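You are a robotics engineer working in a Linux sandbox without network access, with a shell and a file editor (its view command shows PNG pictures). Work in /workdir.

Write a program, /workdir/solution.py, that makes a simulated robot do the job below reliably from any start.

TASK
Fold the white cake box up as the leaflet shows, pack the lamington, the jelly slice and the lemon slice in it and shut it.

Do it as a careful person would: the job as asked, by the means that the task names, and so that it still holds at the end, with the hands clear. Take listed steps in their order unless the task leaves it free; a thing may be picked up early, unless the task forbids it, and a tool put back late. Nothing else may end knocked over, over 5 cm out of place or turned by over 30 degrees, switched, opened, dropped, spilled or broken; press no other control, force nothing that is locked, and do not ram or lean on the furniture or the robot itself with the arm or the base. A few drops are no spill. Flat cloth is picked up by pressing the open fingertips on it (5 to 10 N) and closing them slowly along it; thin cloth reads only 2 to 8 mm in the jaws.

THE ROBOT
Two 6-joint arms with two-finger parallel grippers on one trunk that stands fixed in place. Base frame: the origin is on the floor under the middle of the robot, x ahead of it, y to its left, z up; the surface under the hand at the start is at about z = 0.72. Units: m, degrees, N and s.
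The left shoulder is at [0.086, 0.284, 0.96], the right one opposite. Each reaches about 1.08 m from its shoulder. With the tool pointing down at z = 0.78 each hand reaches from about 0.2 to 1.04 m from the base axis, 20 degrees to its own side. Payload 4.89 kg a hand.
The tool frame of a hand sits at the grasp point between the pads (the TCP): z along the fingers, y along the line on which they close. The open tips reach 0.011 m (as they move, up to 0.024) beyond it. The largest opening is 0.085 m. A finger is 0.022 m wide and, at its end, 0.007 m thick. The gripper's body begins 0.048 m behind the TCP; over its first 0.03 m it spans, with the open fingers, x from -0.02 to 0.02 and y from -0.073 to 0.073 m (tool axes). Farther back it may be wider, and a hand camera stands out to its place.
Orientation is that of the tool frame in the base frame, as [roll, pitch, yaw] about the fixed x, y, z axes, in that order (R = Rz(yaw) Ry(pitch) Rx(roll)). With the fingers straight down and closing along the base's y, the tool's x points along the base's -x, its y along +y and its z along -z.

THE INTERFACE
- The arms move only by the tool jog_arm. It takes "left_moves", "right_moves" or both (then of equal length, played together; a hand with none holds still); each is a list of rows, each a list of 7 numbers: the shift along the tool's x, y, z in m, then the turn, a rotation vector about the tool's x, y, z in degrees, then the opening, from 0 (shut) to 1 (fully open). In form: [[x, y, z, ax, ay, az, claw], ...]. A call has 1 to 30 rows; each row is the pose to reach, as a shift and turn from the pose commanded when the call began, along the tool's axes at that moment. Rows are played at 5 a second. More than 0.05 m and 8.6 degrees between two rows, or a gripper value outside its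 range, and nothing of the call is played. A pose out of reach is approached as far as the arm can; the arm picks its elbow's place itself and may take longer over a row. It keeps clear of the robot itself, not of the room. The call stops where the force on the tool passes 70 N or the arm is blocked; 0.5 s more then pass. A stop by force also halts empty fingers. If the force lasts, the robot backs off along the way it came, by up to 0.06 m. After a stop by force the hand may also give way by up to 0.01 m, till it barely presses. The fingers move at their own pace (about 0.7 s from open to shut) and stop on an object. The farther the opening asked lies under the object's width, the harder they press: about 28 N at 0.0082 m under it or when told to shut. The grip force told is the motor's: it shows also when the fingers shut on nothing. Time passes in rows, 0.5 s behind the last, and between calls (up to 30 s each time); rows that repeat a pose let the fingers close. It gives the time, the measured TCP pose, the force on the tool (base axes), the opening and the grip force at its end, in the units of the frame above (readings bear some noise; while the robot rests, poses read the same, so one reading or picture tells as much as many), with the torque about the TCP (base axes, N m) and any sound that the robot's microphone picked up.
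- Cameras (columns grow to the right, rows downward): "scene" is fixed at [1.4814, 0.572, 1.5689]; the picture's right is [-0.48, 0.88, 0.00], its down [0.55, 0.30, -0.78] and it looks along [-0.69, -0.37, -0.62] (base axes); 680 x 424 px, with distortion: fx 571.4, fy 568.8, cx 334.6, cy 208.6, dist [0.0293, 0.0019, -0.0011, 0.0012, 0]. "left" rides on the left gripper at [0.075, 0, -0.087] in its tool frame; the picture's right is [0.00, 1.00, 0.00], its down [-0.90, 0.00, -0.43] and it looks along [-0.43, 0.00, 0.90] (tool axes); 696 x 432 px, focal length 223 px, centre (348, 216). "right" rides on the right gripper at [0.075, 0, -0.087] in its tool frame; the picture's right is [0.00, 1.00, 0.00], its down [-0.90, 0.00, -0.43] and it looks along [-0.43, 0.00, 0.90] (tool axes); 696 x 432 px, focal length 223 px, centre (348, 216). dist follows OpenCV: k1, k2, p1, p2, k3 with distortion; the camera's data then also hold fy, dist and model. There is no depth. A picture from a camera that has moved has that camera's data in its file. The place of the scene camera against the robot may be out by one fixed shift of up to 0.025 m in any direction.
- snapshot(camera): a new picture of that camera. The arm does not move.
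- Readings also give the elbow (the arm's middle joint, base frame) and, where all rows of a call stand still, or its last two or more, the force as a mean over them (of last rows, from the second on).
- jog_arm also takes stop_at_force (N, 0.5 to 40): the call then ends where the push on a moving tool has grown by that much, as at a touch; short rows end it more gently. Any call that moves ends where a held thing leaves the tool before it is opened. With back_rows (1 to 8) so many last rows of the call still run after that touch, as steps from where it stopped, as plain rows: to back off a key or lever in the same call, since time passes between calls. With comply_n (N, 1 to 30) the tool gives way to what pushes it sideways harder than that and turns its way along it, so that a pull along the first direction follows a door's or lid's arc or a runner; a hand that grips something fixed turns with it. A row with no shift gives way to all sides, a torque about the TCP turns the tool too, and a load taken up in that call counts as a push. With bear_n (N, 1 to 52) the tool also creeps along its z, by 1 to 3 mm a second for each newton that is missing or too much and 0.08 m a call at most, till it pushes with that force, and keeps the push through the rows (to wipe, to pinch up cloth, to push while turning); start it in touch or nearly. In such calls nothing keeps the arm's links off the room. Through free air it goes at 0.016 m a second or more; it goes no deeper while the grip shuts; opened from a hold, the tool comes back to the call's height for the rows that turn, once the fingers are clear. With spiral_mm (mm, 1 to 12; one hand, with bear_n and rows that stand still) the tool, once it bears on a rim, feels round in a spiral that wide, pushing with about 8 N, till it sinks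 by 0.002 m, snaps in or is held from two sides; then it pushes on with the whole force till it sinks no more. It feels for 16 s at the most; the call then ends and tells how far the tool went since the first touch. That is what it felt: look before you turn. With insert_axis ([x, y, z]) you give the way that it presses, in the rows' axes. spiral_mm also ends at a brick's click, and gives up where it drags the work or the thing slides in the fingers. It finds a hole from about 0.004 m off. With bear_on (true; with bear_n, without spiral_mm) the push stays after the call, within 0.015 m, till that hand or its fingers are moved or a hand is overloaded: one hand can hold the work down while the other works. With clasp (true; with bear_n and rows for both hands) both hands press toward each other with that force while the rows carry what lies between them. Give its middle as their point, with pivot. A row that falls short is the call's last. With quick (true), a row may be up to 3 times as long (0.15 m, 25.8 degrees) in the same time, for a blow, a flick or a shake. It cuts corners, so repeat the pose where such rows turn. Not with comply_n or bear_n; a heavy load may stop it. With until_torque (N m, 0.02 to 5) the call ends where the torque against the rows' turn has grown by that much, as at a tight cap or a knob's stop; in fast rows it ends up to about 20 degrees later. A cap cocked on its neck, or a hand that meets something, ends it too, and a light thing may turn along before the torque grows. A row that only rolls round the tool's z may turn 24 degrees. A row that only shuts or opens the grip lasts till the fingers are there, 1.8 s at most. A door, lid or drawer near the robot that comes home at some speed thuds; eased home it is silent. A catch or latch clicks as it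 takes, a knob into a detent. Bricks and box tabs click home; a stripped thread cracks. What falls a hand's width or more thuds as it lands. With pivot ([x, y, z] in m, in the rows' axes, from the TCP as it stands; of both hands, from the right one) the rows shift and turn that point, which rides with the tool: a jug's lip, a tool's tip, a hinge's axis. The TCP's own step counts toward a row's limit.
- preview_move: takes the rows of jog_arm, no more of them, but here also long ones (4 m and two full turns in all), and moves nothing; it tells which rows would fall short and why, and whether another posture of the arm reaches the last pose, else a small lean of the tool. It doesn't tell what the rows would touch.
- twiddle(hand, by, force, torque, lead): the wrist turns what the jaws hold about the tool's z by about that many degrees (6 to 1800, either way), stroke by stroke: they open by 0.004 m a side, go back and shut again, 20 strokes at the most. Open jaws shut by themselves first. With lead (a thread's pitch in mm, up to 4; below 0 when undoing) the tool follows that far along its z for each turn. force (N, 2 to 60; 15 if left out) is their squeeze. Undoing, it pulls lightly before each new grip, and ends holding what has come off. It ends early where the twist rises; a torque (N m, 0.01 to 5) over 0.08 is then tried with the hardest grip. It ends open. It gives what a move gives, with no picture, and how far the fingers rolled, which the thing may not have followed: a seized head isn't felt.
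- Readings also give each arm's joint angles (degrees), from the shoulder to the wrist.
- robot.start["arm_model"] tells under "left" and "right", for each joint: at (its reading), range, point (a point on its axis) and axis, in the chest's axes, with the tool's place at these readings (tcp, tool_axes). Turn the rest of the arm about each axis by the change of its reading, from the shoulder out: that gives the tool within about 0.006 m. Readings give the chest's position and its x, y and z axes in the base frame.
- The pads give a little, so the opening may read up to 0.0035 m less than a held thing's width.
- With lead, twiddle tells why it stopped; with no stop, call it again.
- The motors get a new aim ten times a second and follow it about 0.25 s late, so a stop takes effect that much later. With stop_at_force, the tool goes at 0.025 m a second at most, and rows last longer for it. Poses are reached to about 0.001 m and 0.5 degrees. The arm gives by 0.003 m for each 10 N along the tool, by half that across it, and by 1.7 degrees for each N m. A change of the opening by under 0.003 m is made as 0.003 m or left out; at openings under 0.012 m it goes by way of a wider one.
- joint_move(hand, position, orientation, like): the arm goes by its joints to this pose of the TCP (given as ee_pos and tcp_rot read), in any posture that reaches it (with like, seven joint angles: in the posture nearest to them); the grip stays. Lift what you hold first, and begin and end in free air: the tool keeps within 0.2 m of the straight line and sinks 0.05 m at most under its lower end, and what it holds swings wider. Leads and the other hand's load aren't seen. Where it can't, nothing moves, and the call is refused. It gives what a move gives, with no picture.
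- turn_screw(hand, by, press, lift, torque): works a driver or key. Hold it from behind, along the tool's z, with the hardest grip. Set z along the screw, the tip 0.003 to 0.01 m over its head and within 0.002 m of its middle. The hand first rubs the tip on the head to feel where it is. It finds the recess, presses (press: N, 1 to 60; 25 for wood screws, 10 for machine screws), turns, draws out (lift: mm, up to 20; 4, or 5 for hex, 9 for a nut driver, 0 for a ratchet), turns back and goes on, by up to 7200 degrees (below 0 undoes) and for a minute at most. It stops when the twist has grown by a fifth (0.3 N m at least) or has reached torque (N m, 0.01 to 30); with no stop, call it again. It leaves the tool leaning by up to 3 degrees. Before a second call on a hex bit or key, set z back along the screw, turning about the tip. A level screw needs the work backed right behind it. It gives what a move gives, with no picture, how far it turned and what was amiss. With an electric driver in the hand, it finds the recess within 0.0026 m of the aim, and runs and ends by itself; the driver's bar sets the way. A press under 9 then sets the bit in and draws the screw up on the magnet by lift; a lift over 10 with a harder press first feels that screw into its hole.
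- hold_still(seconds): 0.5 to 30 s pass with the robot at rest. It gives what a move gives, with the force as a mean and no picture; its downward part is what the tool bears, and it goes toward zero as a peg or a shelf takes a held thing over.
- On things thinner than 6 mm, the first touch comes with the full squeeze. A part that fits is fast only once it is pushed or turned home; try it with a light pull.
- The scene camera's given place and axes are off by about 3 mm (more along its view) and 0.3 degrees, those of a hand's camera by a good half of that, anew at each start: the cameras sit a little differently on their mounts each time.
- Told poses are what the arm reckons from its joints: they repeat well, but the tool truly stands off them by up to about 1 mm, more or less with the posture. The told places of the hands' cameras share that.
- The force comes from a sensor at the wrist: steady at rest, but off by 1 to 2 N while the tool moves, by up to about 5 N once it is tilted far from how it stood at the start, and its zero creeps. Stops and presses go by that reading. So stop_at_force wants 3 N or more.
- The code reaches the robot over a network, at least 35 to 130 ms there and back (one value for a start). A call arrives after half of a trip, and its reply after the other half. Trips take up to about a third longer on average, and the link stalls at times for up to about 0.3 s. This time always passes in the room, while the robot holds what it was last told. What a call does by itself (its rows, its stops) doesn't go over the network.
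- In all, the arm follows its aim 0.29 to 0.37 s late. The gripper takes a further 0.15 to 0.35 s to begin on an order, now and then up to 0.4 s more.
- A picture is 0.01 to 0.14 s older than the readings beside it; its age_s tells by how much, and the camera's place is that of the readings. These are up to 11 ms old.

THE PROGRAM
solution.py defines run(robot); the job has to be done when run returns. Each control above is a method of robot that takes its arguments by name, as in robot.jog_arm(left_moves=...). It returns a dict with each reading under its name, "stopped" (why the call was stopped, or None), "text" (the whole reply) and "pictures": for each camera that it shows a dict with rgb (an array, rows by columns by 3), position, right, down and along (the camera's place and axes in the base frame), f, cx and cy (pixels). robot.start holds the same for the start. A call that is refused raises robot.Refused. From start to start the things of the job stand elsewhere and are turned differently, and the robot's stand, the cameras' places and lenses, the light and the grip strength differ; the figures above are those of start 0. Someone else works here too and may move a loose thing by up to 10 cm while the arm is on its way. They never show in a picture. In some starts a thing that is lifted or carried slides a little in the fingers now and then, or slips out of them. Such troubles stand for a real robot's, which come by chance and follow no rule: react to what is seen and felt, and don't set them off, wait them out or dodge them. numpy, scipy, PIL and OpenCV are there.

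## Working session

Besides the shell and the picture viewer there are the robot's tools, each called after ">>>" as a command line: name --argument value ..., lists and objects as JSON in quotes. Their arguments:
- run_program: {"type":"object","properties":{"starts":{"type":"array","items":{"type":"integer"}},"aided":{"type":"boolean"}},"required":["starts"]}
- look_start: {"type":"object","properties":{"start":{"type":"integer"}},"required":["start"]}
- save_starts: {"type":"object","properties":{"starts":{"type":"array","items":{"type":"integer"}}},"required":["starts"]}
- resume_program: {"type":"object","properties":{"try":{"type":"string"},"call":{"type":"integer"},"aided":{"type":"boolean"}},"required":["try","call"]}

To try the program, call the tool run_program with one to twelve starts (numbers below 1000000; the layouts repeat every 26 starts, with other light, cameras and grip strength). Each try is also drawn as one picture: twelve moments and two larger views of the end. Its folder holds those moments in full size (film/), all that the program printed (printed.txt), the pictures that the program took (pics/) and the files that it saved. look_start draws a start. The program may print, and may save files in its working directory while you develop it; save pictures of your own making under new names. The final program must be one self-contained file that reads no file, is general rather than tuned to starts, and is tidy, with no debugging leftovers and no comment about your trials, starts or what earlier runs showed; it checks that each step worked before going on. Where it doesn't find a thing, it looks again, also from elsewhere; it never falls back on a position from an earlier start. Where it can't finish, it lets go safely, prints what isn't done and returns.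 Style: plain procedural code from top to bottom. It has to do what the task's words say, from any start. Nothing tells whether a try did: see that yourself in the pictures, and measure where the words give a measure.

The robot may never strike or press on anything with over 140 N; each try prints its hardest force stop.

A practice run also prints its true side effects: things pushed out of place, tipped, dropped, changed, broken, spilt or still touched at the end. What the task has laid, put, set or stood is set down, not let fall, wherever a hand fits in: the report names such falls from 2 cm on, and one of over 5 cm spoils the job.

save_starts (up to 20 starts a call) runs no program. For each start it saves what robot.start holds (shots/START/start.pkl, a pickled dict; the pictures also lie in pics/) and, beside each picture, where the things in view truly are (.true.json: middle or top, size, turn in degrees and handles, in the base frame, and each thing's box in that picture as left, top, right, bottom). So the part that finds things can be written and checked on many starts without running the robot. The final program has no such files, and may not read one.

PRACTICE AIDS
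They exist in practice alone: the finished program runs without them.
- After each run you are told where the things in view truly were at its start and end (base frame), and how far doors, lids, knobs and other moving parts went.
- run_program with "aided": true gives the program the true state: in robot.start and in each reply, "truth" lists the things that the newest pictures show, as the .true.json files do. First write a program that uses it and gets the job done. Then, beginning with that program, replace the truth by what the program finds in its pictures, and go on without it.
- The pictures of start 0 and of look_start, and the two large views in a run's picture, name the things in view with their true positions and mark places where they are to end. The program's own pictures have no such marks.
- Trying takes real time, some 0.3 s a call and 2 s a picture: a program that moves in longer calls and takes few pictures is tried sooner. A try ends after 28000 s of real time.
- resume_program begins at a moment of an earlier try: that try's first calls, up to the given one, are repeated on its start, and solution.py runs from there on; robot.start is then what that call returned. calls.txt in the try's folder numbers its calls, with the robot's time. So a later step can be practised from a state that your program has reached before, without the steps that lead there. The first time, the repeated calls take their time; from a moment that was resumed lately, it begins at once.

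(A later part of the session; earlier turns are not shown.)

```bash
cd /workdir && cat parts/e_fold.py parts/f_lid.py
```

```text
# ---------------------------------------------------------------- one hand holds, the other works

def presses(spots):
    """Ways to press on one of these spots (cost, x, y) of the card: the cost, and the pose with its way out."""
    leans = [(0, way) for way in range(0, 180, 45)] + [(lean, way) for lean in (12, 22, 32) for way in range(0, 360, 45)]
    rows = np.array([(cost + 0.15 * lean, x, y, CARD + 0.2 * lean, way + flip, *(lean * heading(way)))
                     for cost, x, y in spots for lean, way in leans for flip in (0, 180)])
    poses = pose_at(rows[:, 1:4], rows[:, 4], rows[:, 5:])
    return rows[:, 0], np.stack([poses, raised(poses, 90)], 1)


def usable_holds(hand, holds, card):
    """The holds that this hand has room for, the best first, with the spheres of its arm."""
    costs, poses = holds
    arm = arm_spheres(hand, poses.reshape(-1, 7))
    room = np.minimum(room_clearance(arm), clearance(arm, card) + 10).reshape(len(poses), -1).min(1).clip(max=25)
    order = [k for k in np.argsort(costs - room) if room[k] > 3]
    return costs[order], room[order], poses[order, 0], arm.centres[::poses.shape[1]][order]


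def gaps(arm, others):
    """The room between an arm in all of its poses and each of many standing arms."""
    middle = others.mean((0, 1))
    a, b = (arm.centres - middle).reshape(-1, 3).astype(np.float32), (others - middle).reshape(-1, 3).astype(np.float32)
    distance = np.sqrt(np.maximum((a * a).sum(1)[:, None] + (b * b).sum(1) - 2 * a @ b.T, 0))
    nearest = (distance - np.tile(arm.radii, len(arm.centres)).astype(np.float32)[:, None]).min(0)
    return (nearest.reshape(len(others), -1) - arm.radii).min(1)


def approachable(goals):
    """Whether one of the hands can come straight over its pose from its parking place while the other is over its own."""
    above = {hand: unwound(hand, overhead(hand, pose, S.over))[0] for hand, pose in goals.items()}
    ways = {hand: arm_spheres(hand, np.linspace(parked(hand, S.over), above[hand], 12)[:-1]) for hand in HANDS}
    return any(mutual_clearance(ways[hand], arm_spheres(other(hand), above[other(hand)])).min() > 0 for hand in HANDS)


def choose_hands(job, enough=np.inf):
    """Share out a job (ways to work, holds, card to keep off) for the most room, or just enough; None if there is none."""
    ways, holds, card = job
    best = None
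    for worker in HANDS:
        usable = None
        for cost, style, path in ways:
            poses = filled([raised(path[0], S.over), *path], 40, 30)
            arm = arm_spheres(worker, poses[np.linspace(0, len(poses) - 1, min(len(poses), 16)).astype(int)])
            own_room = min(path_clearance(arm).min(), 25)
            if own_room <= 0 or own_room < enough < np.inf:
                continue
            costs, rooms, poses, spheres = usable = usable or usable_holds(other(worker), holds, card)
            for k in range(0, len(costs), 16):
                part = slice(k, k + 16)
                room = np.minimum(rooms[part], own_room)
                if best and (room - costs[part]).max() - cost <= best.score and enough == np.inf:
                    continue
                room = np.minimum(room, gaps(arm, spheres[part]))
                score = np.where(room > 0, room - (costs[part] + cost if enough == np.inf else 0), -np.inf)
                hold = poses[part][score.argmax()]
                if score.max() > (best.score if best else -np.inf) and approachable({worker: path[0], other(worker): hold}):
                    best = SimpleNamespace(score=score.max(), worker=worker, holder=other(worker), style=style, start=path[0], hold=hold)
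                if best and best.score >= enough:
                    return best
    return best


def press(hand, pose, push):
    """Come down on the card at this pose and keep bearing on it; tell whether it was there."""
    if stroke(hand, [pose + [0, 0, 5, 0, 0, 0, 0]], stop_at_force=8):
        return False
    if not stroke(hand, [pose - [0, 0, 6, 0, 0, 0, 0]], step=2.0, stop_at_force=4):
        return False
    down = tool_axes(S.pose[hand]).T @ -UP
    play({hand: [S.pose[hand]] * 4}, bear_n=push, bear_on=True, insert_axis=down.tolist())
    S.holding = hand
    return True


def let_go():
    """Lift the holding hand off the card."""
    if S.holding:
        hand, S.holding = S.holding, None
        stroke(hand, [S.pose[hand] + [0, 0, rise, 0, 0, 0, 0] for rise in (10, 16, 30)], step=8.0)
        S.pose[hand] = measured_pose(hand)


def set_up(name, push):
    """Bring the hands to the job on a panel, with one of them holding the box down; give the other and its style."""
    for _ in range(4):
        choice, planned = make_room(name), S.box
        note(name, "choice", round(choice.score), choice.worker, choice.style, "hold", to_box(choice.hold[:3]).round(), (choice.hold[3] - S.box[2]).round(), choice.hold[4:6].round())
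        travel({choice.holder: raised(choice.hold, 105), choice.worker: raised(choice.start, S.over)})
        if not see_box(HANDS):
            find_box()
        elif apart(planned, S.box) < 10:
            hold = shifted(choice.hold, planned, S.box)
            stroke(choice.holder, [raised(hold, 105)])
            if press(choice.holder, hold, push) and see_box([choice.worker]) and apart(planned, S.box) < 12:
                return choice.worker, choice.style
            let_go()
    raise Failed("the box could not be held down")


def finish(name, folds):
    """Lift both hands off the box and see how the panel stays."""
    let_go()
    set_folds(folds)
    glide([{hand: overhead(hand, S.pose[hand], S.over) for hand in HANDS}])
    find_box(name)


def dwell(seconds):
    S.last = S.robot.hold_still(seconds=seconds)
    trace()


# ---------------------------------------------------------------- raising a flat panel

JAW = 85.0          # the widest opening
FINGER = 12.0       # thickness of a finger with the block behind its pad

# Card springs back by about two fifths, so each crease is bent well past the angle that it is to keep.
# For each panel: its width, the angle to bend it to, the seconds to keep it there, and where to hold the blank.
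FLAT = {"flap": (FLAP, 122, 3, [(0, -185, 0), (2, -200, 0), (1, -185, 25), (1, -185, -25), (3, -150, 0)])}
for sy in SIDE:
    FLAT[f"{SIDE[sy]} side"] = (WALL, 152, 5, [(0, 0, -sy * 45), (2, 0, -sy * 30), (3, 30, -sy * 45), (3, -30, -sy * 45)])
    FLAT[f"{SIDE[sy]} wing"] = (WING, 161, 5, [(0, -225, -sy * 40), (2, -225, -sy * 25), (1, -195, -sy * 40), (1, -255, -sy * 40)])


def further(name):
    """How much further than usual to bend a panel that has sprung back too far."""
    fold = S.folds.get(name, 0)
    return min((STEPS[name].after[name] - fold) / 0.6, 7) if fold > 45 else 0


def pad_poses(name, skew, along=0.0):
    """A maker of poses for work across the crease of a panel, with the fingers closing across it.

    It takes the distance out from the crease and the height of the lower edge of the outer finger's pad,
    the gap between the pads, and the outward lean of the wrist.
    """
    _, crease, outward, _ = PANELS[name]

    def pad(distance, height, gap=66.0, lean=3.5):
        point = np.array([*crease, height]) + distance * heading(outward) + along * heading(outward + 90)
        return pose_at(point, outward + skew, lean * heading(outward), gap / JAW, (0, gap / 2 * sind(skew)))
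    return pad


def lift_edge(hand, name, width, skew, squeeze=15.0, clear=6.0):
    """Press the pad on the edge of a flat panel, lift it by friction till its crease takes a set, and get under it.

    The box gives way to the push a little, so its place is taken anew from where the pad feels the edge.
    """
    pad, out = pad_poses(name, skew), heading(PANELS[name][2])
    for _ in range(3):
        glide([{hand: pad(width + clear, 9)}])
        if not stroke(hand, [pad(width + clear, -5)], step=2.0, stop_at_force=3):
            raise Failed("no table under the lifting hand")
        low = fingertip(hand, (0, 33 * sind(skew)))[2] - 0.4
        rest = force(hand) @ out
        reach = width - squeeze / 2.8
        for _ in range(3):
            stroke(hand, [pad(reach, low)] * 2, step=2.5)
            missing = squeeze - (force(hand) @ out - rest)
            note("  edge", low, reach - width, fingertip(hand, (0, 33 * sind(skew))), force(hand))
            if abs(missing) < 3.0:
                break
            reach -= np.clip(missing / 2.6, -3, 4)
        slid = (fingertip(hand, (0, 33 * sind(skew))) - [*PANELS[name][1], 0]) @ out - width + 1.0
        stroke(hand, [pad(reach * cosd(a), low + (width + reach) / 2 * sind(a)) for a in np.linspace(0, 40, 7)])
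        held = force(hand) @ out - rest > 3.0
        S.box = np.array([*to_base(np.clip(slid, -6, 1) * out)[:2], S.box[2]])
        note("  lifted", held, slid, force(hand), truth_folds())
        stroke(hand, [pad(width + 1, width * 0.62), pad(width + 8, width * 0.45), pad(width + 8, 9)], step=8.0)
        if held:
            return
    raise Failed(f"the edge of the {name} slipped off the pad")


def bend_paths(name, skew, lean):
    """The ways of a pad that takes a panel at its lifted edge and pushes it over, and comes away again."""
    width, angle = FLAT[name][0], FLAT[name][1] + further(name)
    pad, below = pad_poses(name, skew), width * 0.2
    path = [pad(width + 6, 1.8)]
    for a in (14, 25, 37, 50, 63, 76):
        tilt = np.interp(a, [30, 80], [3.5, lean])
        height = max(1.8, CARD / 2 * (1 - cosd(a)) + width * sind(a) - below)
        on_edge = width * cosd(a) + CARD / 2 * sind(a) - below * np.tan(np.radians(tilt)) - 1.0
        on_face = (height - CARD / 2) / np.tan(np.radians(a)) + CARD / 2 / sind(a)
        path.append(pad(max(on_edge, on_face), height, np.interp(a, [35, 80], [66, 32]), tilt))
    radius = width - below
    path += [pad(radius * cosd(a) + CARD / 2 * sind(a), CARD / 2 * (1 - cosd(a)) + radius * sind(a), 32, lean)
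             for a in np.linspace(90, angle, 7)]
    return path, [*path[:6:-1], pad(25, width - 8, 60, lean), pad(28, width + 25, 60, lean)]


def flat_job(name):
    ways = [(0.1 * abs(lean - 12), (skew, lean), sum(bend_paths(name, skew, lean), []))
            for lean in (12, 4, 20) for skew in (90, -90)]
    return ways, presses(FLAT[name][3]), standing_card({name: 90}, {name: FLAT[name][1]})


def fold_flat_panel(name):
    """Raise a panel that lies on the table and keep it bent well past upright, so that it stays standing."""
    width, _, seconds, _ = FLAT[name]
    hand, (skew, lean) = set_up(name, 35)
    if S.folds.get(name, 0) < 12:
        lift_edge(hand, name, width, skew)
    over, away = bend_paths(name, skew, lean)
    stroke(hand, over)
    dwell(seconds)
    note("  pushed", force(hand), truth_folds())
    stroke(hand, away, step=12.0)
    finish(name, STEPS[name].after)


# ---------------------------------------------------------------- the ears

EARS = {f"{SIDE[sy]} {END[sx]} ear": (sx, sy) for sx in END for sy in SIDE}


def ear_paths(name, yaw, lean):
    """The fingertip's way round the crease of an ear, from outside till the ear is bent far in, and its way out."""
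    sx, sy = EARS[name]
    stand = S.folds[f"{SIDE[sy]} side"]
    centre = np.array([sx * EAR_X, sy * (HALF_Y + 12 / np.tan(np.radians(stand))), 13.0])
    path = []
    for a in np.linspace(S.folds.get(name, 0.0) - 18, (158 if sx > 0 else 162) + further(name), 13):
        along, ahead = np.array([sx * cosd(a), -sy * sind(a), 0]), np.array([-sx * sind(a), -sy * cosd(a), 0])
        skew = bearing(ahead) - yaw
        tip = centre + 42 * along - (CARD / 2 + 11 * abs(cosd(skew)) + FINGER * abs(sind(skew))) * ahead
        if not path:
            path.append(pose_at(tip - 18 * ahead, yaw, -lean * ahead))
        path.append(pose_at(tip, yaw, -lean * ahead))
    return path, [*path[-2:-9:-1], raised(path[-8], 110)]


def ear_job(name):
    sx, sy = EARS[name]
    ways = [(cost + yaw % 90 / 30, (yaw, lean), sum(ear_paths(name, yaw, lean), []))
            for cost, lean in ((0, 12), (4, 4)) for yaw in range(0, 360, 45)]
    spots = [(0, -sx * x, -sy * y) for x, y in ((30, 30), (40, 0), (0, 35), (45, 40), (-20, 45), (50, -30))]
    return ways, presses(spots), standing_card({name: 90})


def fold_ear(name):
    hand, style = set_up(name, 25)
    inward, away = ear_paths(name, *style)
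    glide([{hand: inward[0]}])
    stroke(hand, inward, step=7.0)
    dwell(4)
    note("  ear", force(hand), truth_folds())
    stroke(hand, away, step=10.0)
    finish(name, STEPS[name].after)


# ---------------------------------------------------------------- the front wall

# How the creases stand once the tabs hold the front together, and how they may stand if these do not.
TRAY = {"front wall": 90, "wall top": 84, "inner wall": 96, "left side": 90, "right side": 90, "left front ear": 90, "right front ear": 90}
UNROLLED = [dict(zip(TRAY, (wall, top, inner, 84, 84, 86, 86)))
            for wall in range(0, 70, 10) for top, inner in ((0, 0), (10, 10), (40, 10), (83, 9), (80, 25), (75, 38), (75, 52))]


def on_inner_wall(wall, top, inner, radius):
    """A point of the inner wall's outer face at these folds, as distance from the front crease and height."""
    folds = {"front wall": wall, "wall top": top, "inner wall": inner}
    x, _, z = on_panel("inner wall", (HALF_X + WALL + TOP + radius, 0), folds, 0)
    return np.array([x - HALF_X, z])


def roll_paths(skew):
    """The ways of the fingers that crease the front wall's top, raise the wall, turn the inner wall down and pinch it home."""
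    pad, wall = pad_poses("front wall", skew), S.folds.get("front wall", 0)
    crease = [pad(WALL + TOP + INNER + 6, 1.8)]
    crease += [pad(*on_inner_wall(*folds, INNER) - [2, 8.5]) for folds in
               ((0, 8, 6), (6, 13, 9), (12, 21, 12), (17, 32, 13), (18, 45, 14), (15, 60, 14))]
    crease += [pad(*on_inner_wall(*folds, radius)) for *folds, radius in
               ((9, 78, 14, 42), (3, 98, 14, 41), (0, 118, 14, 39), (0, 138, 14, 37), (0, 150, 14, 37))]
    rise = [pad(56 * cosd(wall) + 9 + wall / 10, max(1.8, 56 * sind(wall) - 15), min(72 + wall / 4, JAW))]
    rise += [pad(*row) for fold, *row in ((14, 52.3, 2, 72, 3), (25, 49, 12, 72, 3), (37, 43.5, 22, 76, 5), (46, 35, 31.5, 80, 12),
                                          (58, 26.5, 39.5, 82, 22), (72, 16.5, 45, 82, 33), (86, 6.4, 47, 82, 42)) if fold > wall]
    rise += [pad(5, 47, 54, 42)] * 3
    for fold, lean in ((-35, 39), (-20, 29), (-5, 18), (15, 6), (30, 0), (45, 0)):
        distance, height = on_inner_wall(90, 90, fold, 37)
        rise.append(pad(2, height - (2 - distance) * np.tan(np.radians(lean)), (2 - distance) / cosd(lean), lean))
    # The tips go below the inner wall's end before they close, or they would hold its tabs down on the floor.
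    pinch = [pad(2 + min(0, gap - 10) / 2, height, gap, 0) for height, gap in
             ((20, 42), (12, 42), (6, 41), (6, 35), (6, 29), (6.3, 25), (6.8, 21), (7.4, 17), (8, 13), (8.6, 9), (9, 0)) for _ in range(3)]
    return crease, rise, pinch


def roll_job(name):
    ways = [(0, skew, sum(roll_paths(skew), [])) for skew in (90, -90)]
    return ways, presses([(0, -50, 0), (2, -35, 0), (1, -45, 20), (1, -45, -20), (2, -40, 40), (2, -40, -40)]), standing_card()


def roll_front_wall(name):
    """Raise the front wall and roll the inner wall down over the ears, till its tabs click into the floor."""
    def show(tag):
        note(tag, fingertip(hand, (0, S.last[hand + "_width"] * 500 * sind(skew))), force(hand), round(S.last[hand + "_width"] * 1000), truth_folds())

    hand, skew = set_up(name, 35)
    pad = pad_poses(name, skew)
    if S.folds.get("wall top", 0) < 60:
        lift_edge(hand, "inner wall", INNER, skew)
        crease = roll_paths(skew)[0]
        stroke(hand, crease)
        dwell(3)
        stroke(hand, [*crease[:6:-1], pad(WALL + 30, 35), pad(WALL + 25, 12)], step=12.0)
        show("  creased")
    else:
        behind = roll_paths(skew)[1][0]
        glide([{hand: raised(behind, S.over)}, {hand: behind}], speed=20.0)
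    if S.folds.get(name, 0) < 12:
        lift_edge(hand, name, WALL + CARD / 2, skew, squeeze=13.0, clear=13.0)
    _, rise, pinch = roll_paths(skew)
    stroke(hand, rise, step=4.0)
    show("  roll")
    for _ in range(3):
        for k in range(0, len(pinch), 6):
            stroke(hand, pinch[k:k + 6], step=4.0)
            show("  pinch")
        home = gap_of(hand) < 12
        if home:
            break
        stroke(hand, [pinch[6]] * 4)
    stroke(hand, [pad(-3, 5, 0, 0)] * 2 + [pad(11.6, 17, 30, 0)] * 3 if home else [pad(45, 30, JAW, 0)])
    stroke(hand, [raised(S.pose[hand], 100)], step=10.0)
    finish(name, TRAY if home else {name: 50, "wall top": 75, "inner wall": 38})


# ---------------------------------------------------------------- the lid

def flap_grip(wall, lid, flap, yaw, gap=0.0, depth=18.0):
    """The pose that has the flap between the pads at these folds, with their ends this far from its crease."""
    point = on_panel("flap", (NOSE_X - depth, 0), {"back wall": wall, "lid": lid, "flap": flap})
    taut = np.array([-cosd(wall), 0, sind(wall)])
    return pose_at(point + taut, yaw, (wall + lid + flap - 90, 0, 0), gap / JAW)


def raising_paths(yaw):
    """The ways of the fingers onto the flap, up with it, and back to let it go."""
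    flap = S.folds["flap"]
    onto = [flap_grip(0, 0, flap, yaw, 28, 60), flap_grip(0, 0, flap, yaw, 28)]
    up = [flap_grip(wall, lid, flap - unbent, yaw) for wall, lid, unbent in
          ((0, 0, 0), (8, 2, 0), (18, 2, 0), (28, 2, 0), (38, 2, 0), (48, 2, 0), (58, 2, 4), (68, 2, 8), (79, 2, 13), (90, 3, 18))]
    return onto, up, [flap_grip(48, 2, flap, yaw, 40), flap_grip(48, 2, flap, yaw, 40, 60)]


def raising_job(name):
    ways = [(0, yaw, sum(raising_paths(yaw), [])) for yaw in (90, -90)]
    return ways, presses([(0, 30, 0), (0, 30, 30), (0, 30, -30), (1, 10, 0)]), standing_card({name: 45}, {name: 90, "lid": 8})


def raise_back_wall(name):
    """Take the flap and draw the lid and the back wall upright, so that the wall's crease is made."""
    hand, yaw = set_up(name, 25)
    onto, up, off = raising_paths(yaw)
    glide([{hand: onto[0]}])
    stroke(hand, onto[1:], step=10.0)
    stroke(hand, up[:1] * 4)
    if not 1.5 < gap_of(hand) < 7:
        raise Failed("the flap was not between the pads")
    stroke(hand, up[1:], step=12.0)
    note("  raise", force(hand), S.last[hand + "_width"] * 1000, truth_folds())
    dwell(4)
    stroke(hand, up[-2:4:-1], step=15.0)
    stroke(hand, off[:1] * 3)
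    stroke(hand, off[1:], step=12.0)
    finish(name, STEPS[name].after)


# How the creases stand once the lid is shut, and how they may stand if it is not.
SHUT = {"lid": 93, "back wall": 88, "flap": 86, "left back ear": 90, "right back ear": 90}
AJAR = [dict(zip(SHUT, (lid, 88, 84, 90, 90))) for lid in range(72, 90, 4)]
AJAR += [dict(zip(SHUT, (lid, wall, 68))) for lid in range(0, 72, 6) for wall in range(33, 72, 6)]


def on_lid(wall, lid, back=0.0):
    """The lid's outer face, this far back from its nose, as distance out from the back crease and height."""
    x, _, z = on_panel("lid", (NOSE_X + back, 0), {"back wall": wall, "lid": lid}, 0)
    return np.array([-HALF_X - x, z])


def shutting_paths(skew, along):
    """The ways of the fingers that push the lid over, tuck its flap in, and bring it down."""
    pad = pad_poses("back wall", skew, along)
    rest, bent = S.folds["back wall"], min(S.folds.get("lid", 0), 57)
    over = [pad(*on_lid(rest, bent) + [30, -14], 80, 10)]
    over += [pad(*on_lid(wall, bent + more) - [2.5, 14] if wall + bent <= 90 else on_lid(wall, bent + more, 30), 80, 10)
             for wall, more in zip(np.linspace(rest, 90, 7), (0, 1, 2, 2, 3, 4, 5))]
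    over += [pad(*on_lid(90, lid, 30), 80, lean) for lid, lean in ((6, 10), (15, 8), (25, 8), (35, 8), (46, 10), (57, 12)) if lid > bent + 5]
    tuck = [pad(*on_lid(90, 58, 30), 52, 12)]
    for lid, flap in ((60, 72), (63, 86), (66, 100), (70, 110), (73, 114), (77.5, 110)):
        rear = on_lid(90, lid, 30)
        x, _, z = on_panel("flap", (NOSE_X - 22, 0), {"back wall": 90, "lid": lid, "flap": flap}, 0)
        span = rear - [-HALF_X - x, z]
        tuck.append(pad(*rear, np.linalg.norm(span), -bearing(span)))
    down = [pad(*on_lid(90, lid, 29), gap, lean) for lid, gap, lean in
            ((78.5, 38, -22), (80, 46, -12), (83, 56, -2), (88, 66, 4), (91, 66, 6))]
    return over, tuck, down


def shutting_job(name):
    """The lid is worked near its middle, while the other hand presses on the front wall's top near a corner."""
    ways = [(0.3 * abs(along), (skew, along), sum(shutting_paths(skew, along), []))
            for along in (0, 12, -12, 24, -24) for skew in (90, -90)]
    rows = np.array([(0.1 * lean, HALF_X + 6.5, sy * 62, WALL + CARD + 7 * sind(lean), yaw, ahead, sy * lean, 0)
                     for sy in SIDE for yaw in (0, 180) for lean in (30, 37, 44) for ahead in (0, 8)])
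    poses = pose_at(rows[:, 1:4], rows[:, 4], rows[:, 5:])
    card = standing_card(*({"back wall": 90, "lid": lid} for lid in range(0, 70, 10)), only=("lid", "flap", "left wing", "right wing"))
    return ways, (rows[:, 0], np.stack([poses, poses + [0, 0, 30, 0, 0, 0, 0]], 1)), card


def shut_lid(name):
    """Bring the lid over with its wings inside the sides, tuck the flap in behind the front wall and press it home."""
    hand, style = set_up(name, 30)
    over, tuck, down = shutting_paths(*style)
    glide([{hand: over[0]}])
    stroke(hand, over[1:], step=10.0)
    note("  over", force(hand), truth_folds())
    stroke(hand, tuck[:1] * 2)
    stroke(hand, tuck[1:])
    note("  tuck", force(hand), truth_folds())
    stroke(hand, down)
    dwell(4)
    note("  down", force(hand), truth_folds())
    stroke(hand, [raised(down[-1], 150)], step=10.0)
    finish(name, SHUT)
```

```bash
cd /workdir && cat parts/f_pack.py parts/f_room.py parts/f_zmain.py parts/dev.py; cat mk.sh res.sh; cat exp.py
```

```text
# ---------------------------------------------------------------- the cakes

CAKE_LENGTH, CAKE_WIDTH = BLOCKS[CAKES[0]][:2]
GRIP, NOTCH = CAKE_WIDTH - 3, 3.1    # the gap that holds a cake with 2 to 3 N, and the least step that the fingers make
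CAKE_LEANS, CAKE_SKEWS = range(-48, 49, 6), range(-40, 41, 10)
# The fingers need room beside each cake, so the first goes crosswise and the others side by side behind it.
SLOTS = dict(zip(CAKES, ([(31, 0, 90), (31, 28, 90), (31, -28, 90)], [(-34, 31, 0)], [(-34, -31, 0)])))
ANY_SLOT = [(a, b, 0) for a in (-34, 0, 34) for b in range(-48, 49, 12)]
ANY_SLOT += [(b, a, 90) for a, b, _ in ANY_SLOT]


def cake_span(skew):
    """The gap at which pads that stand this much askew touch a cake."""
    return CAKE_WIDTH / cosd(skew) + 22 * np.abs(np.tan(np.radians(skew)))


def astride(hand, places, base, skews, play, touched):
    """Poses with the fingers astride a cake at one of these places, with their lean, skew, room and place."""
    number, flip, skew, lean = np.array(list(itertools.product(range(len(places)), (0, 180), skews, CAKE_LEANS))).T
    places = np.array(places)[number]
    yaw = places[:, 2] + flip + skew
    ahead = np.stack([cosd(yaw), sind(yaw), 0 * yaw], 1)
    tips = places * [1, 1, 0] + np.outer(base + 6 + 11 * np.abs(sind(lean)), UP) - 10 * sind(lean)[:, None] * ahead
    poses = pose_at(tips, yaw, lean[:, None] * ahead, CAKE_WIDTH / JAW, place=(0, 0, 0))
    poses[:, 6] = np.minimum((cake_span(skew) + play) / JAW, 1)
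    arm = arm_spheres(hand, np.stack([poses, raised(poses, 120)], 1).reshape(-1, 7))
    room = np.min([room_clearance(arm, touched), clearance(arm, standing_card()) + 8, clearance(arm, packed_cakes()) + 3], 0)
    return SimpleNamespace(poses=poses, leans=lean, skews=skew, room=room.reshape(-1, 2).min(1), places=places)


def packed_cakes():
    """A search tree of the tops of the cakes in the box."""
    tops = [to_base(to_base(block_top(name), place) - S.table * UP) for name, place in S.packed.items()]
    return cKDTree(np.vstack(tops)) if tops else None


def best_transfer(name, picks, slots, enough):
    """The best way of taking a cake to one of these slots (in the box frame), as far as they are free."""
    frame = (*to_base((-2, 0, 0))[:2], S.box[2])
    places = np.array([(*to_base((x, y, 0), frame)[:2], frame[2] + yaw) for x, y, yaw in slots])
    if S.packed:
        places = places[packed_cakes().query(placed(block_top(name), places))[0].min(1) > 7]
    best = SimpleNamespace(score=-1000)
    for hand, pick in picks.items():
        if len(places) and pick.room.max() > 0:
            drop = astride(hand, places, CARD + 1, (0,), 7, ())
            tilt = np.abs(pick.leans[:, None] - drop.leans)
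            ease = pick.room.clip(max=20) - 0.1 * np.abs(pick.leans) - 0.4 * np.abs(pick.skews)
            score = 4 + drop.room.clip(max=7) + (ease[:, None] - 0.4 * tilt if enough == np.inf else 0)
            score = np.where((pick.room[:, None] > 0) & (drop.room > 0) & (tilt < 25), score, -1000)
            i, j = np.unravel_index(score.argmax(), score.shape)
            if score[i, j] > best.score:
                best = SimpleNamespace(score=score[i, j], name=name, hand=hand, pick=pick.poses[i], drop=drop.poses[j],
                                       slot=drop.places[j], lean=pick.leans[i], skew=pick.skews[i], tilt=tilt[i, j])
    return best


def packing_plan(_, enough=np.inf):
    """How to take the next cake and where to set it down, in a layout that suits all the cakes left; None if there is none."""
    names = [name for name in CAKES if name not in S.packed]
    picks = {name: {hand: astride(hand, [S.blocks[name][0]], S.blocks[name][1], CAKE_SKEWS, 14, (name, "board")) for hand in HANDS}
             for name in names}
    plans = []
    for turn in range(0, 360, 90):
        layout = [best_transfer(name, picks[name], [(*(turn_about(UP, turn) @ [x, y, 0])[:2], yaw + turn) for x, y, yaw in SLOTS[name]], enough)
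                  for name in names]
        layout[0].score = min(transfer.score for transfer in layout)
        plans.append(layout[0])
    best = max(plans, key=lambda plan: plan.score)
    if best.score == -1000 and S.packed:
        best = best_transfer(names[0], picks[names[0]], ANY_SLOT, enough)
    return best if best.score > -1000 else None


def with_gap(pose, gap):
    return np.array([*pose[:6], gap / JAW])


def feels_cake(hand):
    """Whether the fingers press on something; the force is so small that it takes a few readings to tell."""
    forces = []
    for _ in range(4):
        dwell(0.5)
        forces.append(S.last[hand + "_gripper_force"])
    note("  grip", gap_of(hand), forces)
    return np.mean(forces) > 0.75


def holds_cake(hand):
    """Whether the fingers hold a cake, if need be after closing by one more step, which does not crush it yet."""
    if feels_cake(hand):
        return True
    stroke(hand, [with_gap(S.pose[hand], GRIP - NOTCH)] * 3)
    return feels_cake(hand)


def take_cake(hand, name, pick, skew):
    """Come down astride a cake and close the fingers step by step, till they hold it without denting it."""
    glide([{hand: drawn_back(pick, 55)}], speed=20.0)
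    if stroke(hand, [pick], step=4.0, stop_at_force=4):
        raise Failed(f"the fingers met something at the {name}")
    for gap in np.arange(GRIP, cake_span(skew) + 4, NOTCH)[::-1]:
        stroke(hand, [with_gap(pick, gap)] * 3)
    if not holds_cake(hand):
        raise Failed(f"the {name} was not between the fingers")
    S.carrier = hand
    del S.obstacles[name]


def carry(hand, goal, lean):
    """Lift the cake no higher than the card on its way asks, and bring it over the goal."""
    card = standing_card()
    way = np.linspace(S.pose[hand][:2], goal[:2], 20)
    near = np.linalg.norm(card.data[:, None, :2] - way, axis=2).min(1) < 70
    height = max(card.data[near, 2].max(initial=0) - S.table, WALL + CARD) + 45 + 20 * abs(sind(lean))
    glide([{hand: raised(S.pose[hand], height)}], speed=20.0)
    travel({hand: [*raised(goal, height)[:6], S.pose[hand][6]]}, height, speed=25.0)
    if not holds_cake(hand):
        raise Failed("the cake slipped out of the fingers")


def set_down(hand, pose):
    """Lower the cake and let go of it, unless it meets something on the way."""
    grip = S.pose[hand][6]
    stroke(hand, [[*raised(pose, S.pose[hand][2] - S.table)[:6], grip]])
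    for above, step in ((10, 4.0), (0, 2.0)):
        stopped = play({hand: filled([S.pose[hand], [*unwound(hand, pose)[0, :6] + [0, 0, above, 0, 0, 0], grip]], step)[1:]}, stop_at_force=5)
        if stopped:
            break
    note("  set down", stopped, force(hand), S.pose[hand][2] - pose[2])
    if S.pose[hand][2] > pose[2] + 14:
        raise Failed("the cake did not get down")
    stroke(hand, [with_gap(S.pose[hand], max(gap_of(hand), CAKE_WIDTH - 3) + 10)] * 4)
    S.carrier = None
    glide([{hand: raised(S.pose[hand], 150)}], speed=20.0)


def count_as_packed(name):
    """Count a cake as packed if it lies on the box's floor, clear of where the wings and the flap will come down."""
    place = np.array([*to_box([*S.blocks[name][0][:2], 0])[:2], S.blocks[name][0][2] - S.box[2]])
    if np.abs(to_base(block_top(name), place)[:, :2] + [3, 0]).max() < 75:
        S.packed[name] = place
        note_obstacles()


def pack_cake(step):
    """Take the next cake gently by its long sides and set it down in the box."""
    for _ in range(5):
        plan = make_room(step)
        name, hand, planned = plan.name, plan.hand, S.blocks[plan.name][0]
        note(name, round(plan.score), hand, "slot", to_box([*plan.slot[:2], 0]).round(), "lean", plan.lean, "skew", plan.skew, "tilt", plan.tilt)
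        travel({hand: raised(drawn_back(plan.pick, 100), 105), other(hand): parked(other(hand))})
        if see_cake(name, [hand]) and apart(planned, S.blocks[name][0]) < 15:
            break
        find_cakes()
    else:
        raise Failed(f"the {name} could not be reached")
    pick, box = shifted(plan.pick, planned, S.blocks[name][0]), S.box
    take_cake(hand, name, pick, plan.skew)
    try:
        carry(hand, plan.drop, plan.lean)
        if not (see_box(HANDS) or see_box(CAMERAS)) or apart(box, S.box) > 15:
            raise Failed("the box was not where it had been")
        set_down(hand, shifted(plan.drop, box, S.box))
        S.blocks[name] = plan.slot + S.box - box, CARD
    except Failed as trouble:
        print(f"{name}: {trouble}")
        if holds_cake(hand):
            carry(hand, pick, plan.lean)
            set_down(hand, pick)
        else:
            S.blocks[name] = np.array([*S.pose[hand][:2], planned[2]]), 0
            clear_hands()
        find_box()
    if not see_cake(name, [hand], 20, 0.6):
        find_cake(name)
    count_as_packed(name)


# ---------------------------------------------------------------- making room

def grabs():
    """Poses that take the box along: a pinch on a standing side or, while there is none, a press on its floor."""
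    poses = []
    for lean, side, skew in itertools.product((0, 20, -20, 35, -35, 45, -45), SIDE.values(), (90, -90)):
        name = f"{side} side"
        _, crease, outward, _ = PANELS[name]
        if S.folds.get(name, 0) > 65:
            point = on_panel(name, crease + (WALL - 15) * heading(outward)[:2], S.folds)
            poses.append(pose_at(point, outward + skew, lean * heading(outward + 90) + (90 - S.folds[name]) * heading(outward)))
    if poses:
        return np.array(poses), True
    costs, poses = presses([(0, -40, 0)])
    return poses[costs.argsort(), 0], False


def way_room(places):
    """At each place of the box, its room from the things about, the robot and the table's edge."""
    points = placed(np.vstack([on_panel(name, PANEL_GRIDS[name][::9], S.folds) for name in PANELS]), places)
    floor = placed(on_panel("floor", PANELS["floor"][3], {}), places)
    room = [tree.query(points, distance_upper_bound=80)[0].min(1) - 20 for tree in S.obstacles.values()]
    return np.min(room + [on_table(points).min(1) + 120, on_table(floor).min(1) + 10, points[..., 0].min(1) - 200], 0)


def plan_move(goal):
    """The hand and the pose with which the box can be slid straight to this place, or None."""
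    places = np.linspace(S.box, goal, int(apart(S.box, goal) / 25) + 2)
    room = way_room(places)
    poses, pinch = grabs()
    if room.min() < min(room[0] - 1, 0) or not pinch and goal[2] != S.box[2]:
        return None
    best = (3, None)
    for hand in HANDS:
        aside = arm_spheres(other(hand), parked(other(hand)))
        for rank, pose in enumerate(poses):
            path = [shifted(pose, S.box, place) for place in places]
            arm = arm_spheres(hand, [raised(path[0], 120), *path, raised(path[-1], 120)])
            room = min(path_clearance(arm).min(), mutual_clearance(arm, aside).min(), 20,
                       clearance(arm, standing_card(), FINGER_SPHERES)[:2].min() + 10)
            if room > best[0]:
                best = (room, (hand, pose, pinch))
            if room == 20:
                break
    return best[1]


def steps_with_room(name, place):
    """How many steps in a row, from this one on, the hands would have room for with the box at this place."""
    box, folds, count = S.box, dict(S.folds), 0
    S.box = place
    for later in list(STEPS)[list(STEPS).index(name):]:
        choice = STEPS[later].plan(later, 8)
        if choice is None or choice.score < 8:
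            break
        set_folds(STEPS[later].after)
        count += 1
    S.box, S.folds = box, {}
    set_folds(folds)
    return count


def better_place(name):
    """The place to slide the box to so that most steps have room, with the way to do it; None if there is none."""
    places = place_grid((640, 0, S.box[2]), (240, 360, 120), (30, 40, 15))
    places = places[way_room(places) > 0]
    cost = np.linalg.norm(places[:, :2] - (540, 0), axis=1) + 0.25 * apart(S.box, places)
    best, left, effort = (0, None), len(STEPS) - list(STEPS).index(name), 0
    for place in places[cost.argsort()]:
        if best[0] == left or effort > (150 if best[0] else 700):
            break
        if way_room(np.linspace(S.box, place, 8)).min() < min(way_room(S.box[None])[0] - 1, 0):
            continue
        count = steps_with_room(name, place)
        effort += count + 1
        move = plan_move(place) if count > best[0] else None
        if move:
            best = (count, (place, *move))
    note("better place", name, S.box, best[0], "of", left, effort, best[1] and best[1][:2])
    return best[1]


def slide_box(goal, hand, pose, pinch):
    """Slide the box over the table to the goal, unless it turns out to have been moved already."""
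    planned = S.box
    travel({hand: with_gap(raised(pose, 115), 26 * pinch), other(hand): parked(other(hand))})
    if not see_box([hand]):
        return find_box()
    if apart(planned, S.box) > 10:
        return None
    pose = shifted(pose, planned, S.box)
    stroke(hand, [with_gap(raised(pose, 115), 26 * pinch)])
    touched = stroke(hand, [with_gap(pose, 26) if pinch else pose + [0, 0, 5, 0, 0, 0, 0]], stop_at_force=6)
    pose[2] -= 0 if pinch else 4
    if not touched:
        stroke(hand, [pose] * 4, step=2.0)
    if touched or pinch and not 1.5 < gap_of(hand) < 6:
        raise Failed("the box could not be taken along")
    start, S.box = S.box, goal
    stroke(hand, [shifted(pose, start, place) for place in np.linspace(start, goal, 12)], step=12.0)
    stroke(hand, [with_gap(S.pose[hand], 26 * pinch)] * 3)
    glide([{hand: raised(S.pose[hand], S.over)}])
    return see_box([hand]) or find_box()


def make_room(name):
    """Plan a step, after sliding the box to where the hands have room for it if they have none here."""
    for _ in range(4):
        choice = STEPS[name].plan(name, 5)
        move = None if choice and choice.score >= 5 else better_place(name)
        if move is None:
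            break
        slide_box(*move)
    choice = STEPS[name].plan(name)
    if choice is None:
        raise Failed("the hands have no room")
    return choice


# ---------------------------------------------------------------- the leaflet's steps

def two_handed(job, work, after, need, outcomes=None):
    """A step: its planner and its worker, how the creases should and may stand after it, and the fold that is good enough."""
    outcomes = outcomes or [{next(iter(after)): fold} for fold in range(-8, 125, 4)]
    return SimpleNamespace(plan=lambda name, enough=np.inf: choose_hands(job(name), enough), work=work, after=after,
                           outcomes=outcomes, need=need)


STEPS = {
    **{f"{side} side": two_handed(flat_job, fold_flat_panel, {f"{side} side": 84, f"{side} front ear": -9, f"{side} back ear": -9}, 78)
       for side in SIDE.values()},
    **{name: two_handed(ear_job, fold_ear, {name: 88}, 78 if "front" in name else 85) for name in EARS},
    "front wall": two_handed(roll_job, roll_front_wall, TRAY, 85, [TRAY, *UNROLLED]),
    **{name: two_handed(flat_job, fold_flat_panel, {name: 92}, 87) for name in ("left wing", "right wing")},
    "flap": two_handed(flat_job, fold_flat_panel, {"flap": 66}, 55),
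    "back wall": two_handed(raising_job, raise_back_wall, {"back wall": 36}, 22),
    "cakes": SimpleNamespace(plan=packing_plan, work=pack_cake, after={}),
    "lid": two_handed(shutting_job, shut_lid, SHUT, 89, [SHUT, *AJAR]),
}


def is_done(name):
    return len(S.packed) == len(CAKES) if name == "cakes" else S.folds.get(name, 0) >= STEPS[name].need


def clear_hands():
    """Open the fingers a little and lift both hands straight off whatever they touch."""
    let_go()
    S.carrier = None
    for hand in HANDS:
        S.pose[hand] = measured_pose(hand)
        gap = gap_of(hand)
        if S.pose[hand][2] < S.table + S.over and 1.5 < gap < 45:
            stroke(hand, [with_gap(S.pose[hand], max(gap + 10, 26))] * 4)
    glide([{hand: overhead(hand, S.pose[hand], S.over) for hand in HANDS}], speed=15.0)


def recover(trouble, panel):
    """After a mishap, clear the hands and see how the box stands; tell whether that could be done."""
    for _ in range(3):
        print(trouble)
        try:
            clear_hands()
            find_box(panel)
            return True
        except Failed as more:
            trouble = more
    return False


def begin(robot):
    S.robot, S.last, S.table = robot, robot.start, 720.0
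    S.mounts = {camera: np.zeros(6) for camera in CAMERAS}
    S.obstacles, S.folds, S.packed = {}, {}, {}
    S.holding = S.carrier = None
    read_arm_model(robot.start)
    S.pose = {hand: np.array([0, 0, 0, 0, 0, 0, 1.0]) for hand in HANDS}
    S.pose = {hand: measured_pose(hand) for hand in HANDS}
    set_folds({})


def do_steps():
    """Do the steps in their order, each again till it is seen to have worked."""
    for name, step in STEPS.items():
        for _ in range(9 if name == "cakes" else 4):
            if is_done(name):
                break
            checkpoint(name)
            try:
                step.work(name)
            except Failed as trouble:
                if not recover(f"{name}: {trouble}", name if name in PANELS else None):
                    raise
        if not is_done(name):
            raise Failed(f"{name} did not come right")


def run(robot):
    begin(robot)
    try:
        if not (calibrate_close(survey()) or calibrate_close([])):
            raise Failed("the blank could not be made out from close by")
        do_steps()
        print("The box is folded, packed and shut.")
    except Failed as trouble:
        print(f"Stopped: {trouble}. Not done: {', '.join(name for name in STEPS if not is_done(name))}.")
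    try:
        clear_hands()
        glide([{hand: overhead(hand, S.pose[hand], 300) for hand in HANDS}])
    except Failed as trouble:
        print(f"The hands are not clear: {trouble}.")


# ---------------------------------------------------------------- dev only
import pickle, time
np.set_printoptions(precision=1, suppress=True, linewidth=200)
def note(*a):
    print(f"{S.last['time_s']:.0f}", *[round(x,1) if isinstance(x,float) else x for x in a])
def short(n):
    n=n.replace('white cake box','').strip().replace('lid wing','wing').replace('lid flap','flap') or 'box'
    return n.replace('left','@').replace('right','left').replace('@','right')
def trace(r=None):
    r=r or S.last
    for t in r.get('truth',[]): S.T[short(t['name'])]=dict(t,time=r.get('time_s'))
    S.fresh={short(t['name']) for t in r.get('truth',[])}
    extra=[l[:160] for l in r['text'].split('\n') if not l.startswith(('left_','right_','chest','time_s','left joints','right joints','truth','stops so far')) and 'as much as was asked' not in l]
    if extra and 'left_ee_pos' in r: print('   >>',extra)
def truth_folds():
    ab=lambda k:''.join(w[0] for w in k.split()).upper() if ' ' in k else k
    b=truth_box(); d=to_box([b[0],b[1],0])
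    return f"box({d[0]:.1f},{d[1]:.1f},{b[2]-S.box[2]:.1f}){'' if 'box' in S.fresh else '?'} "+' '.join(f"{ab(k)}={v['now']:.0f}{'' if k in S.fresh else '?'}" for k,v in sorted(S.T.items()) if 'now' in v and abs(v['now'])>1.5 and ab(k) not in getattr(S,'mute',()))
def snap(c,name=None):
    r=S.robot.snapshot(camera=c); trace(r)
    if name: pickle.dump(r,open(name+'.pkl','wb'))
    return r['pictures'][c]
def truth_box():
    b=S.T['box']; c=1000*np.array(b['centre'][:2]); yaw=b['yaw']-90
    P,Q=[[0,0]],[c]
    for n in PANELS:
        if n in S.fresh and n in S.T and PANELS[n][0]=='floor':
            P.append(PANELS[n][1]); Q.append(1000*np.array(S.T[n]['pivot'][:2]))
    P,Q=np.array(P,float),np.array(Q)
    f=lambda v:np.r_[(P@turn_about(UP,v[2])[:2,:2].T+v[:2]-Q).ravel(),(v[2]-yaw)*1.0]
    return optimize.least_squares(f,[*c,yaw]).x
def truth_leaflet():
    t=S.T.get('cake box leaflet')
    S.obstacles={}
    if not t: return
    n=heading(t['yaw']-90); u=np.cross(UP,n); c=1000*np.array([*t['centre'][:2],0.72])
    S.obstacles['leaflet']=cKDTree([c+u*a+n*(96-134*s)+UP*265*s for a in np.linspace(-210,210,29) for s in np.linspace(0,1,21)])
    if 'lamington' in S.T and 'lemon slice' in S.T:
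        a,b=(1000*np.array(S.T[k]['centre']) for k in ('lamington','lemon slice')); c=(a+b)/2; c[2]=720; u=heading(bearing(a-b)); v=np.cross(UP,u)
        S.obstacles['board']=cKDTree([c+u*i+v*j+UP*10 for i in np.linspace(-120,120,25) for j in np.linspace(-50,50,11)]+[c+u*i+v*j+UP*36 for i in np.linspace(-95,95,20) for j in np.linspace(-35,35,8)])
def keep(tag,cams):
    """dev: save pictures with everything needed offline"""
    S.kept=getattr(S,'kept',0)+1
    rec=dict(tag=tag,last={k:v for k,v in S.last.items() if k not in('pictures','truth')},pose={h:S.pose[h].copy() for h in HANDS},folds=dict(S.folds),box=np.array(getattr(S,'box',[0,0,0])),pics={},truth={})
    for c in cams:
        r=S.robot.snapshot(camera=c); trace(r); p=dict(r['pictures'][c]); p['rgb']=cv2.imencode('.png',p['rgb'])[1]; rec['pics'][c]=p; rec['truth'][c]=r.get('truth',[])
    pickle.dump(rec,open(f'keep{S.kept:03d}.pkl','wb'))
cd /workdir; cat parts/a_head.py parts/b_arm.py parts/c_box.py $(ls parts/d_*.py) parts/e_fold.py $(ls parts/f_*.py 2>/dev/null) parts/dev.py parts/dev_model.py parts/dev_truth.py exp.py > solution.py; python3 -m py_compile solution.py; date
# usage: sh res.sh RUN CALL [extra python]  -> solution.py resumes there; no args -> plain
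cd /workdir
if [ -z "$1" ]; then : > exp.py; else
python3 - "$@" <<'PY'
import sys,base64,zlib
b=base64.b64encode(zlib.compress(open(f'runs/{sys.argv[1]}/ck{int(sys.argv[2]):03d}.pkl','rb').read())).decode()
open('exp.py','w').write(f"_run=run\ndef run(robot):\n    resume(robot,'{b}')\n    {sys.argv[3] if len(sys.argv)>3 else 'pass'}\n    _run(robot)\n")
PY
fi
sh mk.sh
```

```bash
cd /workdir && cat parts/dev_model.py parts/dev_truth.py; cat fake.py; cat ed.py; sh res.sh
```

```text
DEV_START={'arm_model': {'left': {'at': [-10.88, 9.58, 0.0, 105.31, 114.91, 90.0, -10.9], 'range': [[-170.0, 170.0], [-95.0, 112.0], [0.0, 0.0], [2.0, 164.0], [-66.0, 273.0], [-170.0, 170.0], [-175.0, 175.0]], 'point': [[0.06, 0.42, 0.0], [0.0861, 0.2845, 0.0], [0.0861, 0.2845, 0.0], [0.1308, 0.4265, 0.4191], [0.48, 0.4936, 0.2541], [0.504, 0.3689, 0.2541], [0.6022, 0.3878, 0.1541]], 'axis': [[0.0, 0.0, -1.0], [-0.1888, 0.982, 0.0], [0.0, 0.0, 0.0], [-0.1888, 0.982, 0.0], [0.1888, -0.982, 0.0], [0.982, 0.1888, 0.0004], [-0.0004, 0.0, 1.0]], 'slides': [0.0, 0.0, 0.0, 0.0, 0.0, 0.0, 0.0], 'tcp': [0.6023, 0.3878, 0.0121], 'tool_axes': [[-1.0, 0.0003, -0.0004], [0.0003, 1.0, 0.0], [0.0004, 0.0, -1.0]]}, 'right': {'at': [15.73, 9.86, 0.0, 101.51, 111.43, 90.0, 15.73], 'range': [[-170.0, 170.0], [-95.0, 112.0], [0.0, 0.0], [2.0, 164.0], [-66.0, 273.0], [-170.0, 170.0], [-175.0, 175.0]], 'point': [[0.06, -0.42, 0.0], [0.0226, -0.2872, 0.0], [0.0226, -0.2872, 0.0], [0.1282, -0.3935, 0.4187], [0.4795, -0.2946, 0.2759], [0.4451, -0.1723, 0.2759], [0.5415, -0.1452, 0.176]], 'axis': [[0.0, 0.0, 1.0], [-0.2711, 0.9625, 0.0], [0.0, 0.0, 0.0], [-0.2711, 0.9625, 0.0], [0.2711, -0.9625, 0.0], [-0.9625, -0.2711, -0.001], [0.001, 0.0002, -1.0]], 'slides': [0.0, 0.0, 0.0, 0.0, 0.0, 0.0, 0.0], 'tcp': [0.5416, -0.1452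, 0.034], 'tool_axes': [[-1.0, 0.0001, -0.001], [0.0001, 1.0, 0.0002], [0.001, 0.0002, -1.0]]}}, 'chest axes': [[1.0, -0.0002, 0.0], [0.0002, 1.0, 0.0], [0.0, 0.0, 1.0]], 'chest position': [0.0, -0.0001, 0.9601]}
class Spy:
    """dev: keeps the truth of every reply"""
    def __init__(s,r): s.r=r; s.start=r.start; s.Refused=r.Refused
    def __getattr__(s,k):
        f=getattr(s.r,k)
        def g(**a): S.calls+=1; return f(**a)
        return g
    def snapshot(s,camera):
        S.calls+=1
        r=s.r.snapshot(camera=camera); trace(r); p=dict(r['pictures'][camera]); p['rgb']=cv2.imencode('.png',p['rgb'])[1]
        S.kept=getattr(S,'kept',0)+1
        pickle.dump(dict(tag='look',time=S.last['time_s'],pics={camera:p},truth={camera:r.get('truth',[])},T=dict(S.T),state=state()),open(f'keep{S.kept:03d}.pkl','wb'))
        return r
def state(): return pickle.loads(pickle.dumps({k:v for k,v in vars(S).items() if k not in('robot','last','T','fresh','obstacles')}))
def ab(k): return ''.join(w[0] for w in k.split()).upper() if ' ' in k else k
def report(views,panel,reach,share,count):
    s=f"  see#{S.kept} {''.join(v.camera[0] for v in views)} {panel or ''} {'SEARCH' if reach else ''} {share:.2f}/{count}"
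    if 'box' in S.T:
        b=truth_box(); d=to_box([b[0],b[1],0]); s+=f" err({d[0]:.1f},{d[1]:.1f},{wrap(b[2]-S.box[2]):.1f}){'' if 'box' in S.fresh else '?'} "
        s+=' '.join(f"{ab(k)}={S.folds.get(k,0):.0f}/{v['now']:.0f}" for k,v in sorted(S.T.items()) if 'now' in v and k in S.fresh and (k==panel or abs(v['now']-S.folds.get(k,0))>3))
    note(s)
def report_cake(views,name,place,base,score):
    s=f"  see#{S.kept} {name} {place} base {base} score {score:.2f}"
    if name in S.T: t=S.T[name]; s+=f" err {np.r_[1000*np.array(t['centre'][:2])-place[:2],(t['yaw']-place[2]+90)%180-90]} z {t['foot_top_z']} tilt {t['tilt']}{'' if name in S.fresh else '?'}"
    note(s)
_begin=begin
def begin(robot):
    S.calls=0; S.T={}; S.fresh=set(); _begin(Spy(robot)); trace(robot.start)
_truth_folds=truth_folds
def truth_folds(): return _truth_folds() if 'box' in S.T else ''
def checkpoint(name):
    note('CHECKPOINT',name,S.calls)
    if not getattr(S,'nock',0): pickle.dump((state(),S.T,{k:v for k,v in S.last.items() if k not in('pictures','truth')}),open(f'ck{S.calls:03d}.pkl','wb'))
def resume(robot,blob):
    import base64,zlib
    st,T,last=pickle.loads(zlib.decompress(base64.b64decode(blob))); vars(S).update(st); S.T=T; S.fresh=set(); S.last=last; S.robot=Spy(robot); note_obstacles()
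    global begin,survey,calibrate_close
    begin=lambda r:None; survey=lambda:None; calibrate_close=lambda v:True
# dry run of solution.py against a perfect kinematic robot (no contacts, no vision)
import pickle,json,sys,time,io,contextlib,numpy as np,lab,world
from scipy.spatial.transform import Rotation as R
from multiprocessing import Pool
class Robot:
    Refused=Exception
    def __init__(s,n):
        s.start=pickle.load(open(f'shots/{n}/start.pkl','rb')); s.r=dict(s.start); s.r['text']='time_s'; s.calls=0; s.pics=0
    def jog_arm(s,**k):
        s.calls+=1; s.r['stopped']=None
        for h in ('left','right'):
            if h+'_moves' in k:
                rows=np.array(k[h+'_moves']); assert len(rows)<=30
                d=np.diff(np.vstack([np.zeros(7),rows]),axis=0); assert np.linalg.norm(d[:,:3],axis=1).max()<0.05,d
                q=R.from_rotvec(np.vstack([np.zeros(3),rows[:,3:6]]),degrees=True); assert np.degrees((q[:-1].inv()*q[1:]).magnitude()).max()<8.6
                A=R.from_euler('xyz',s.r[h+'_tcp_rot'],degrees=True); row=rows[-1].copy()
                if k.get('stop_at_force')==4 and row[6]==0: row[:3]*=0.5; s.r['stopped']='touch'
                s.r[h+'_ee_pos']=list(np.array(s.r[h+'_ee_pos'])+A.apply(row[:3])); s.r[h+'_tcp_rot']=list((A*R.from_rotvec(row[3:6],degrees=True)).as_euler('xyz',degrees=True)); s.r[h+'_width']=max(row[6]*0.085,0.0033); s.r[h+'_gripper_force']=3
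        s.r['time_s']+=0.5+0.2*len(rows)
        return dict(s.r)
    def hold_still(s,seconds): s.r['time_s']+=seconds; return dict(s.r)
def one(n):
    m=lab.load(); S=m.S; r=Robot(n); t=time.time()
    m.lift_edge=lambda hand,name,width,skew,**k: m.glide([{hand:m.pad_poses(name,skew)(width+8,9)}])
    def survey():
        pose=S.pose; world.load_world(m,n); S.pose=pose; m.glide([{h:m.parked(h)*[1,1,1,1,1,1,0] for h in m.HANDS}]); return []
    def look(cams): r.pics+=len(cams); return [m.SimpleNamespace(camera=c) for c in cams]
    S.nock=1; m.survey=survey; m.look=look; m.place_box=lambda *a:True; m.calibrate=lambda v:0; m.share_found=lambda f:(1,100); m.see_cake=lambda *a:True; m.rolled_home=lambda *a:True
    out=io.StringIO()
    with contextlib.redirect_stdout(out): m.run(r)
    open(f'tmp/fake{n}.txt','w').write(out.getvalue())
    keys=('better','dip','Stopped',' slot ',': ')
    return f"== {n} calls {r.calls} pics {r.pics} sim {r.r['time_s']:.0f} cpu {time.time()-t:.0f}\n"+'\n'.join('   '+l for l in out.getvalue().split('\n') if any(k in l for k in keys) and not ('dip' in l and float(l.split()[3])<5))
if __name__=='__main__':
    for l in Pool(2).imap(one,[int(a) for a in sys.argv[1:]] or world.LAYOUTS): print(l,flush=True)
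def sub(p,*pairs):
    p='/workdir/parts/'+p; s=open(p).read()
    for a,b in zip(pairs[::2],pairs[1::2]):
        assert a in s,(p,a)
        s=s.replace(a,b)
    open(p,'w').write(s)
def between(p,a,b,new):
    p='/workdir/parts/'+p; s=open(p).read(); i=s.index(a); j=s.index(b,i) if b else len(s); open(p,'w').write(s[:i]+new+s[j:])
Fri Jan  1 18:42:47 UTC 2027
```

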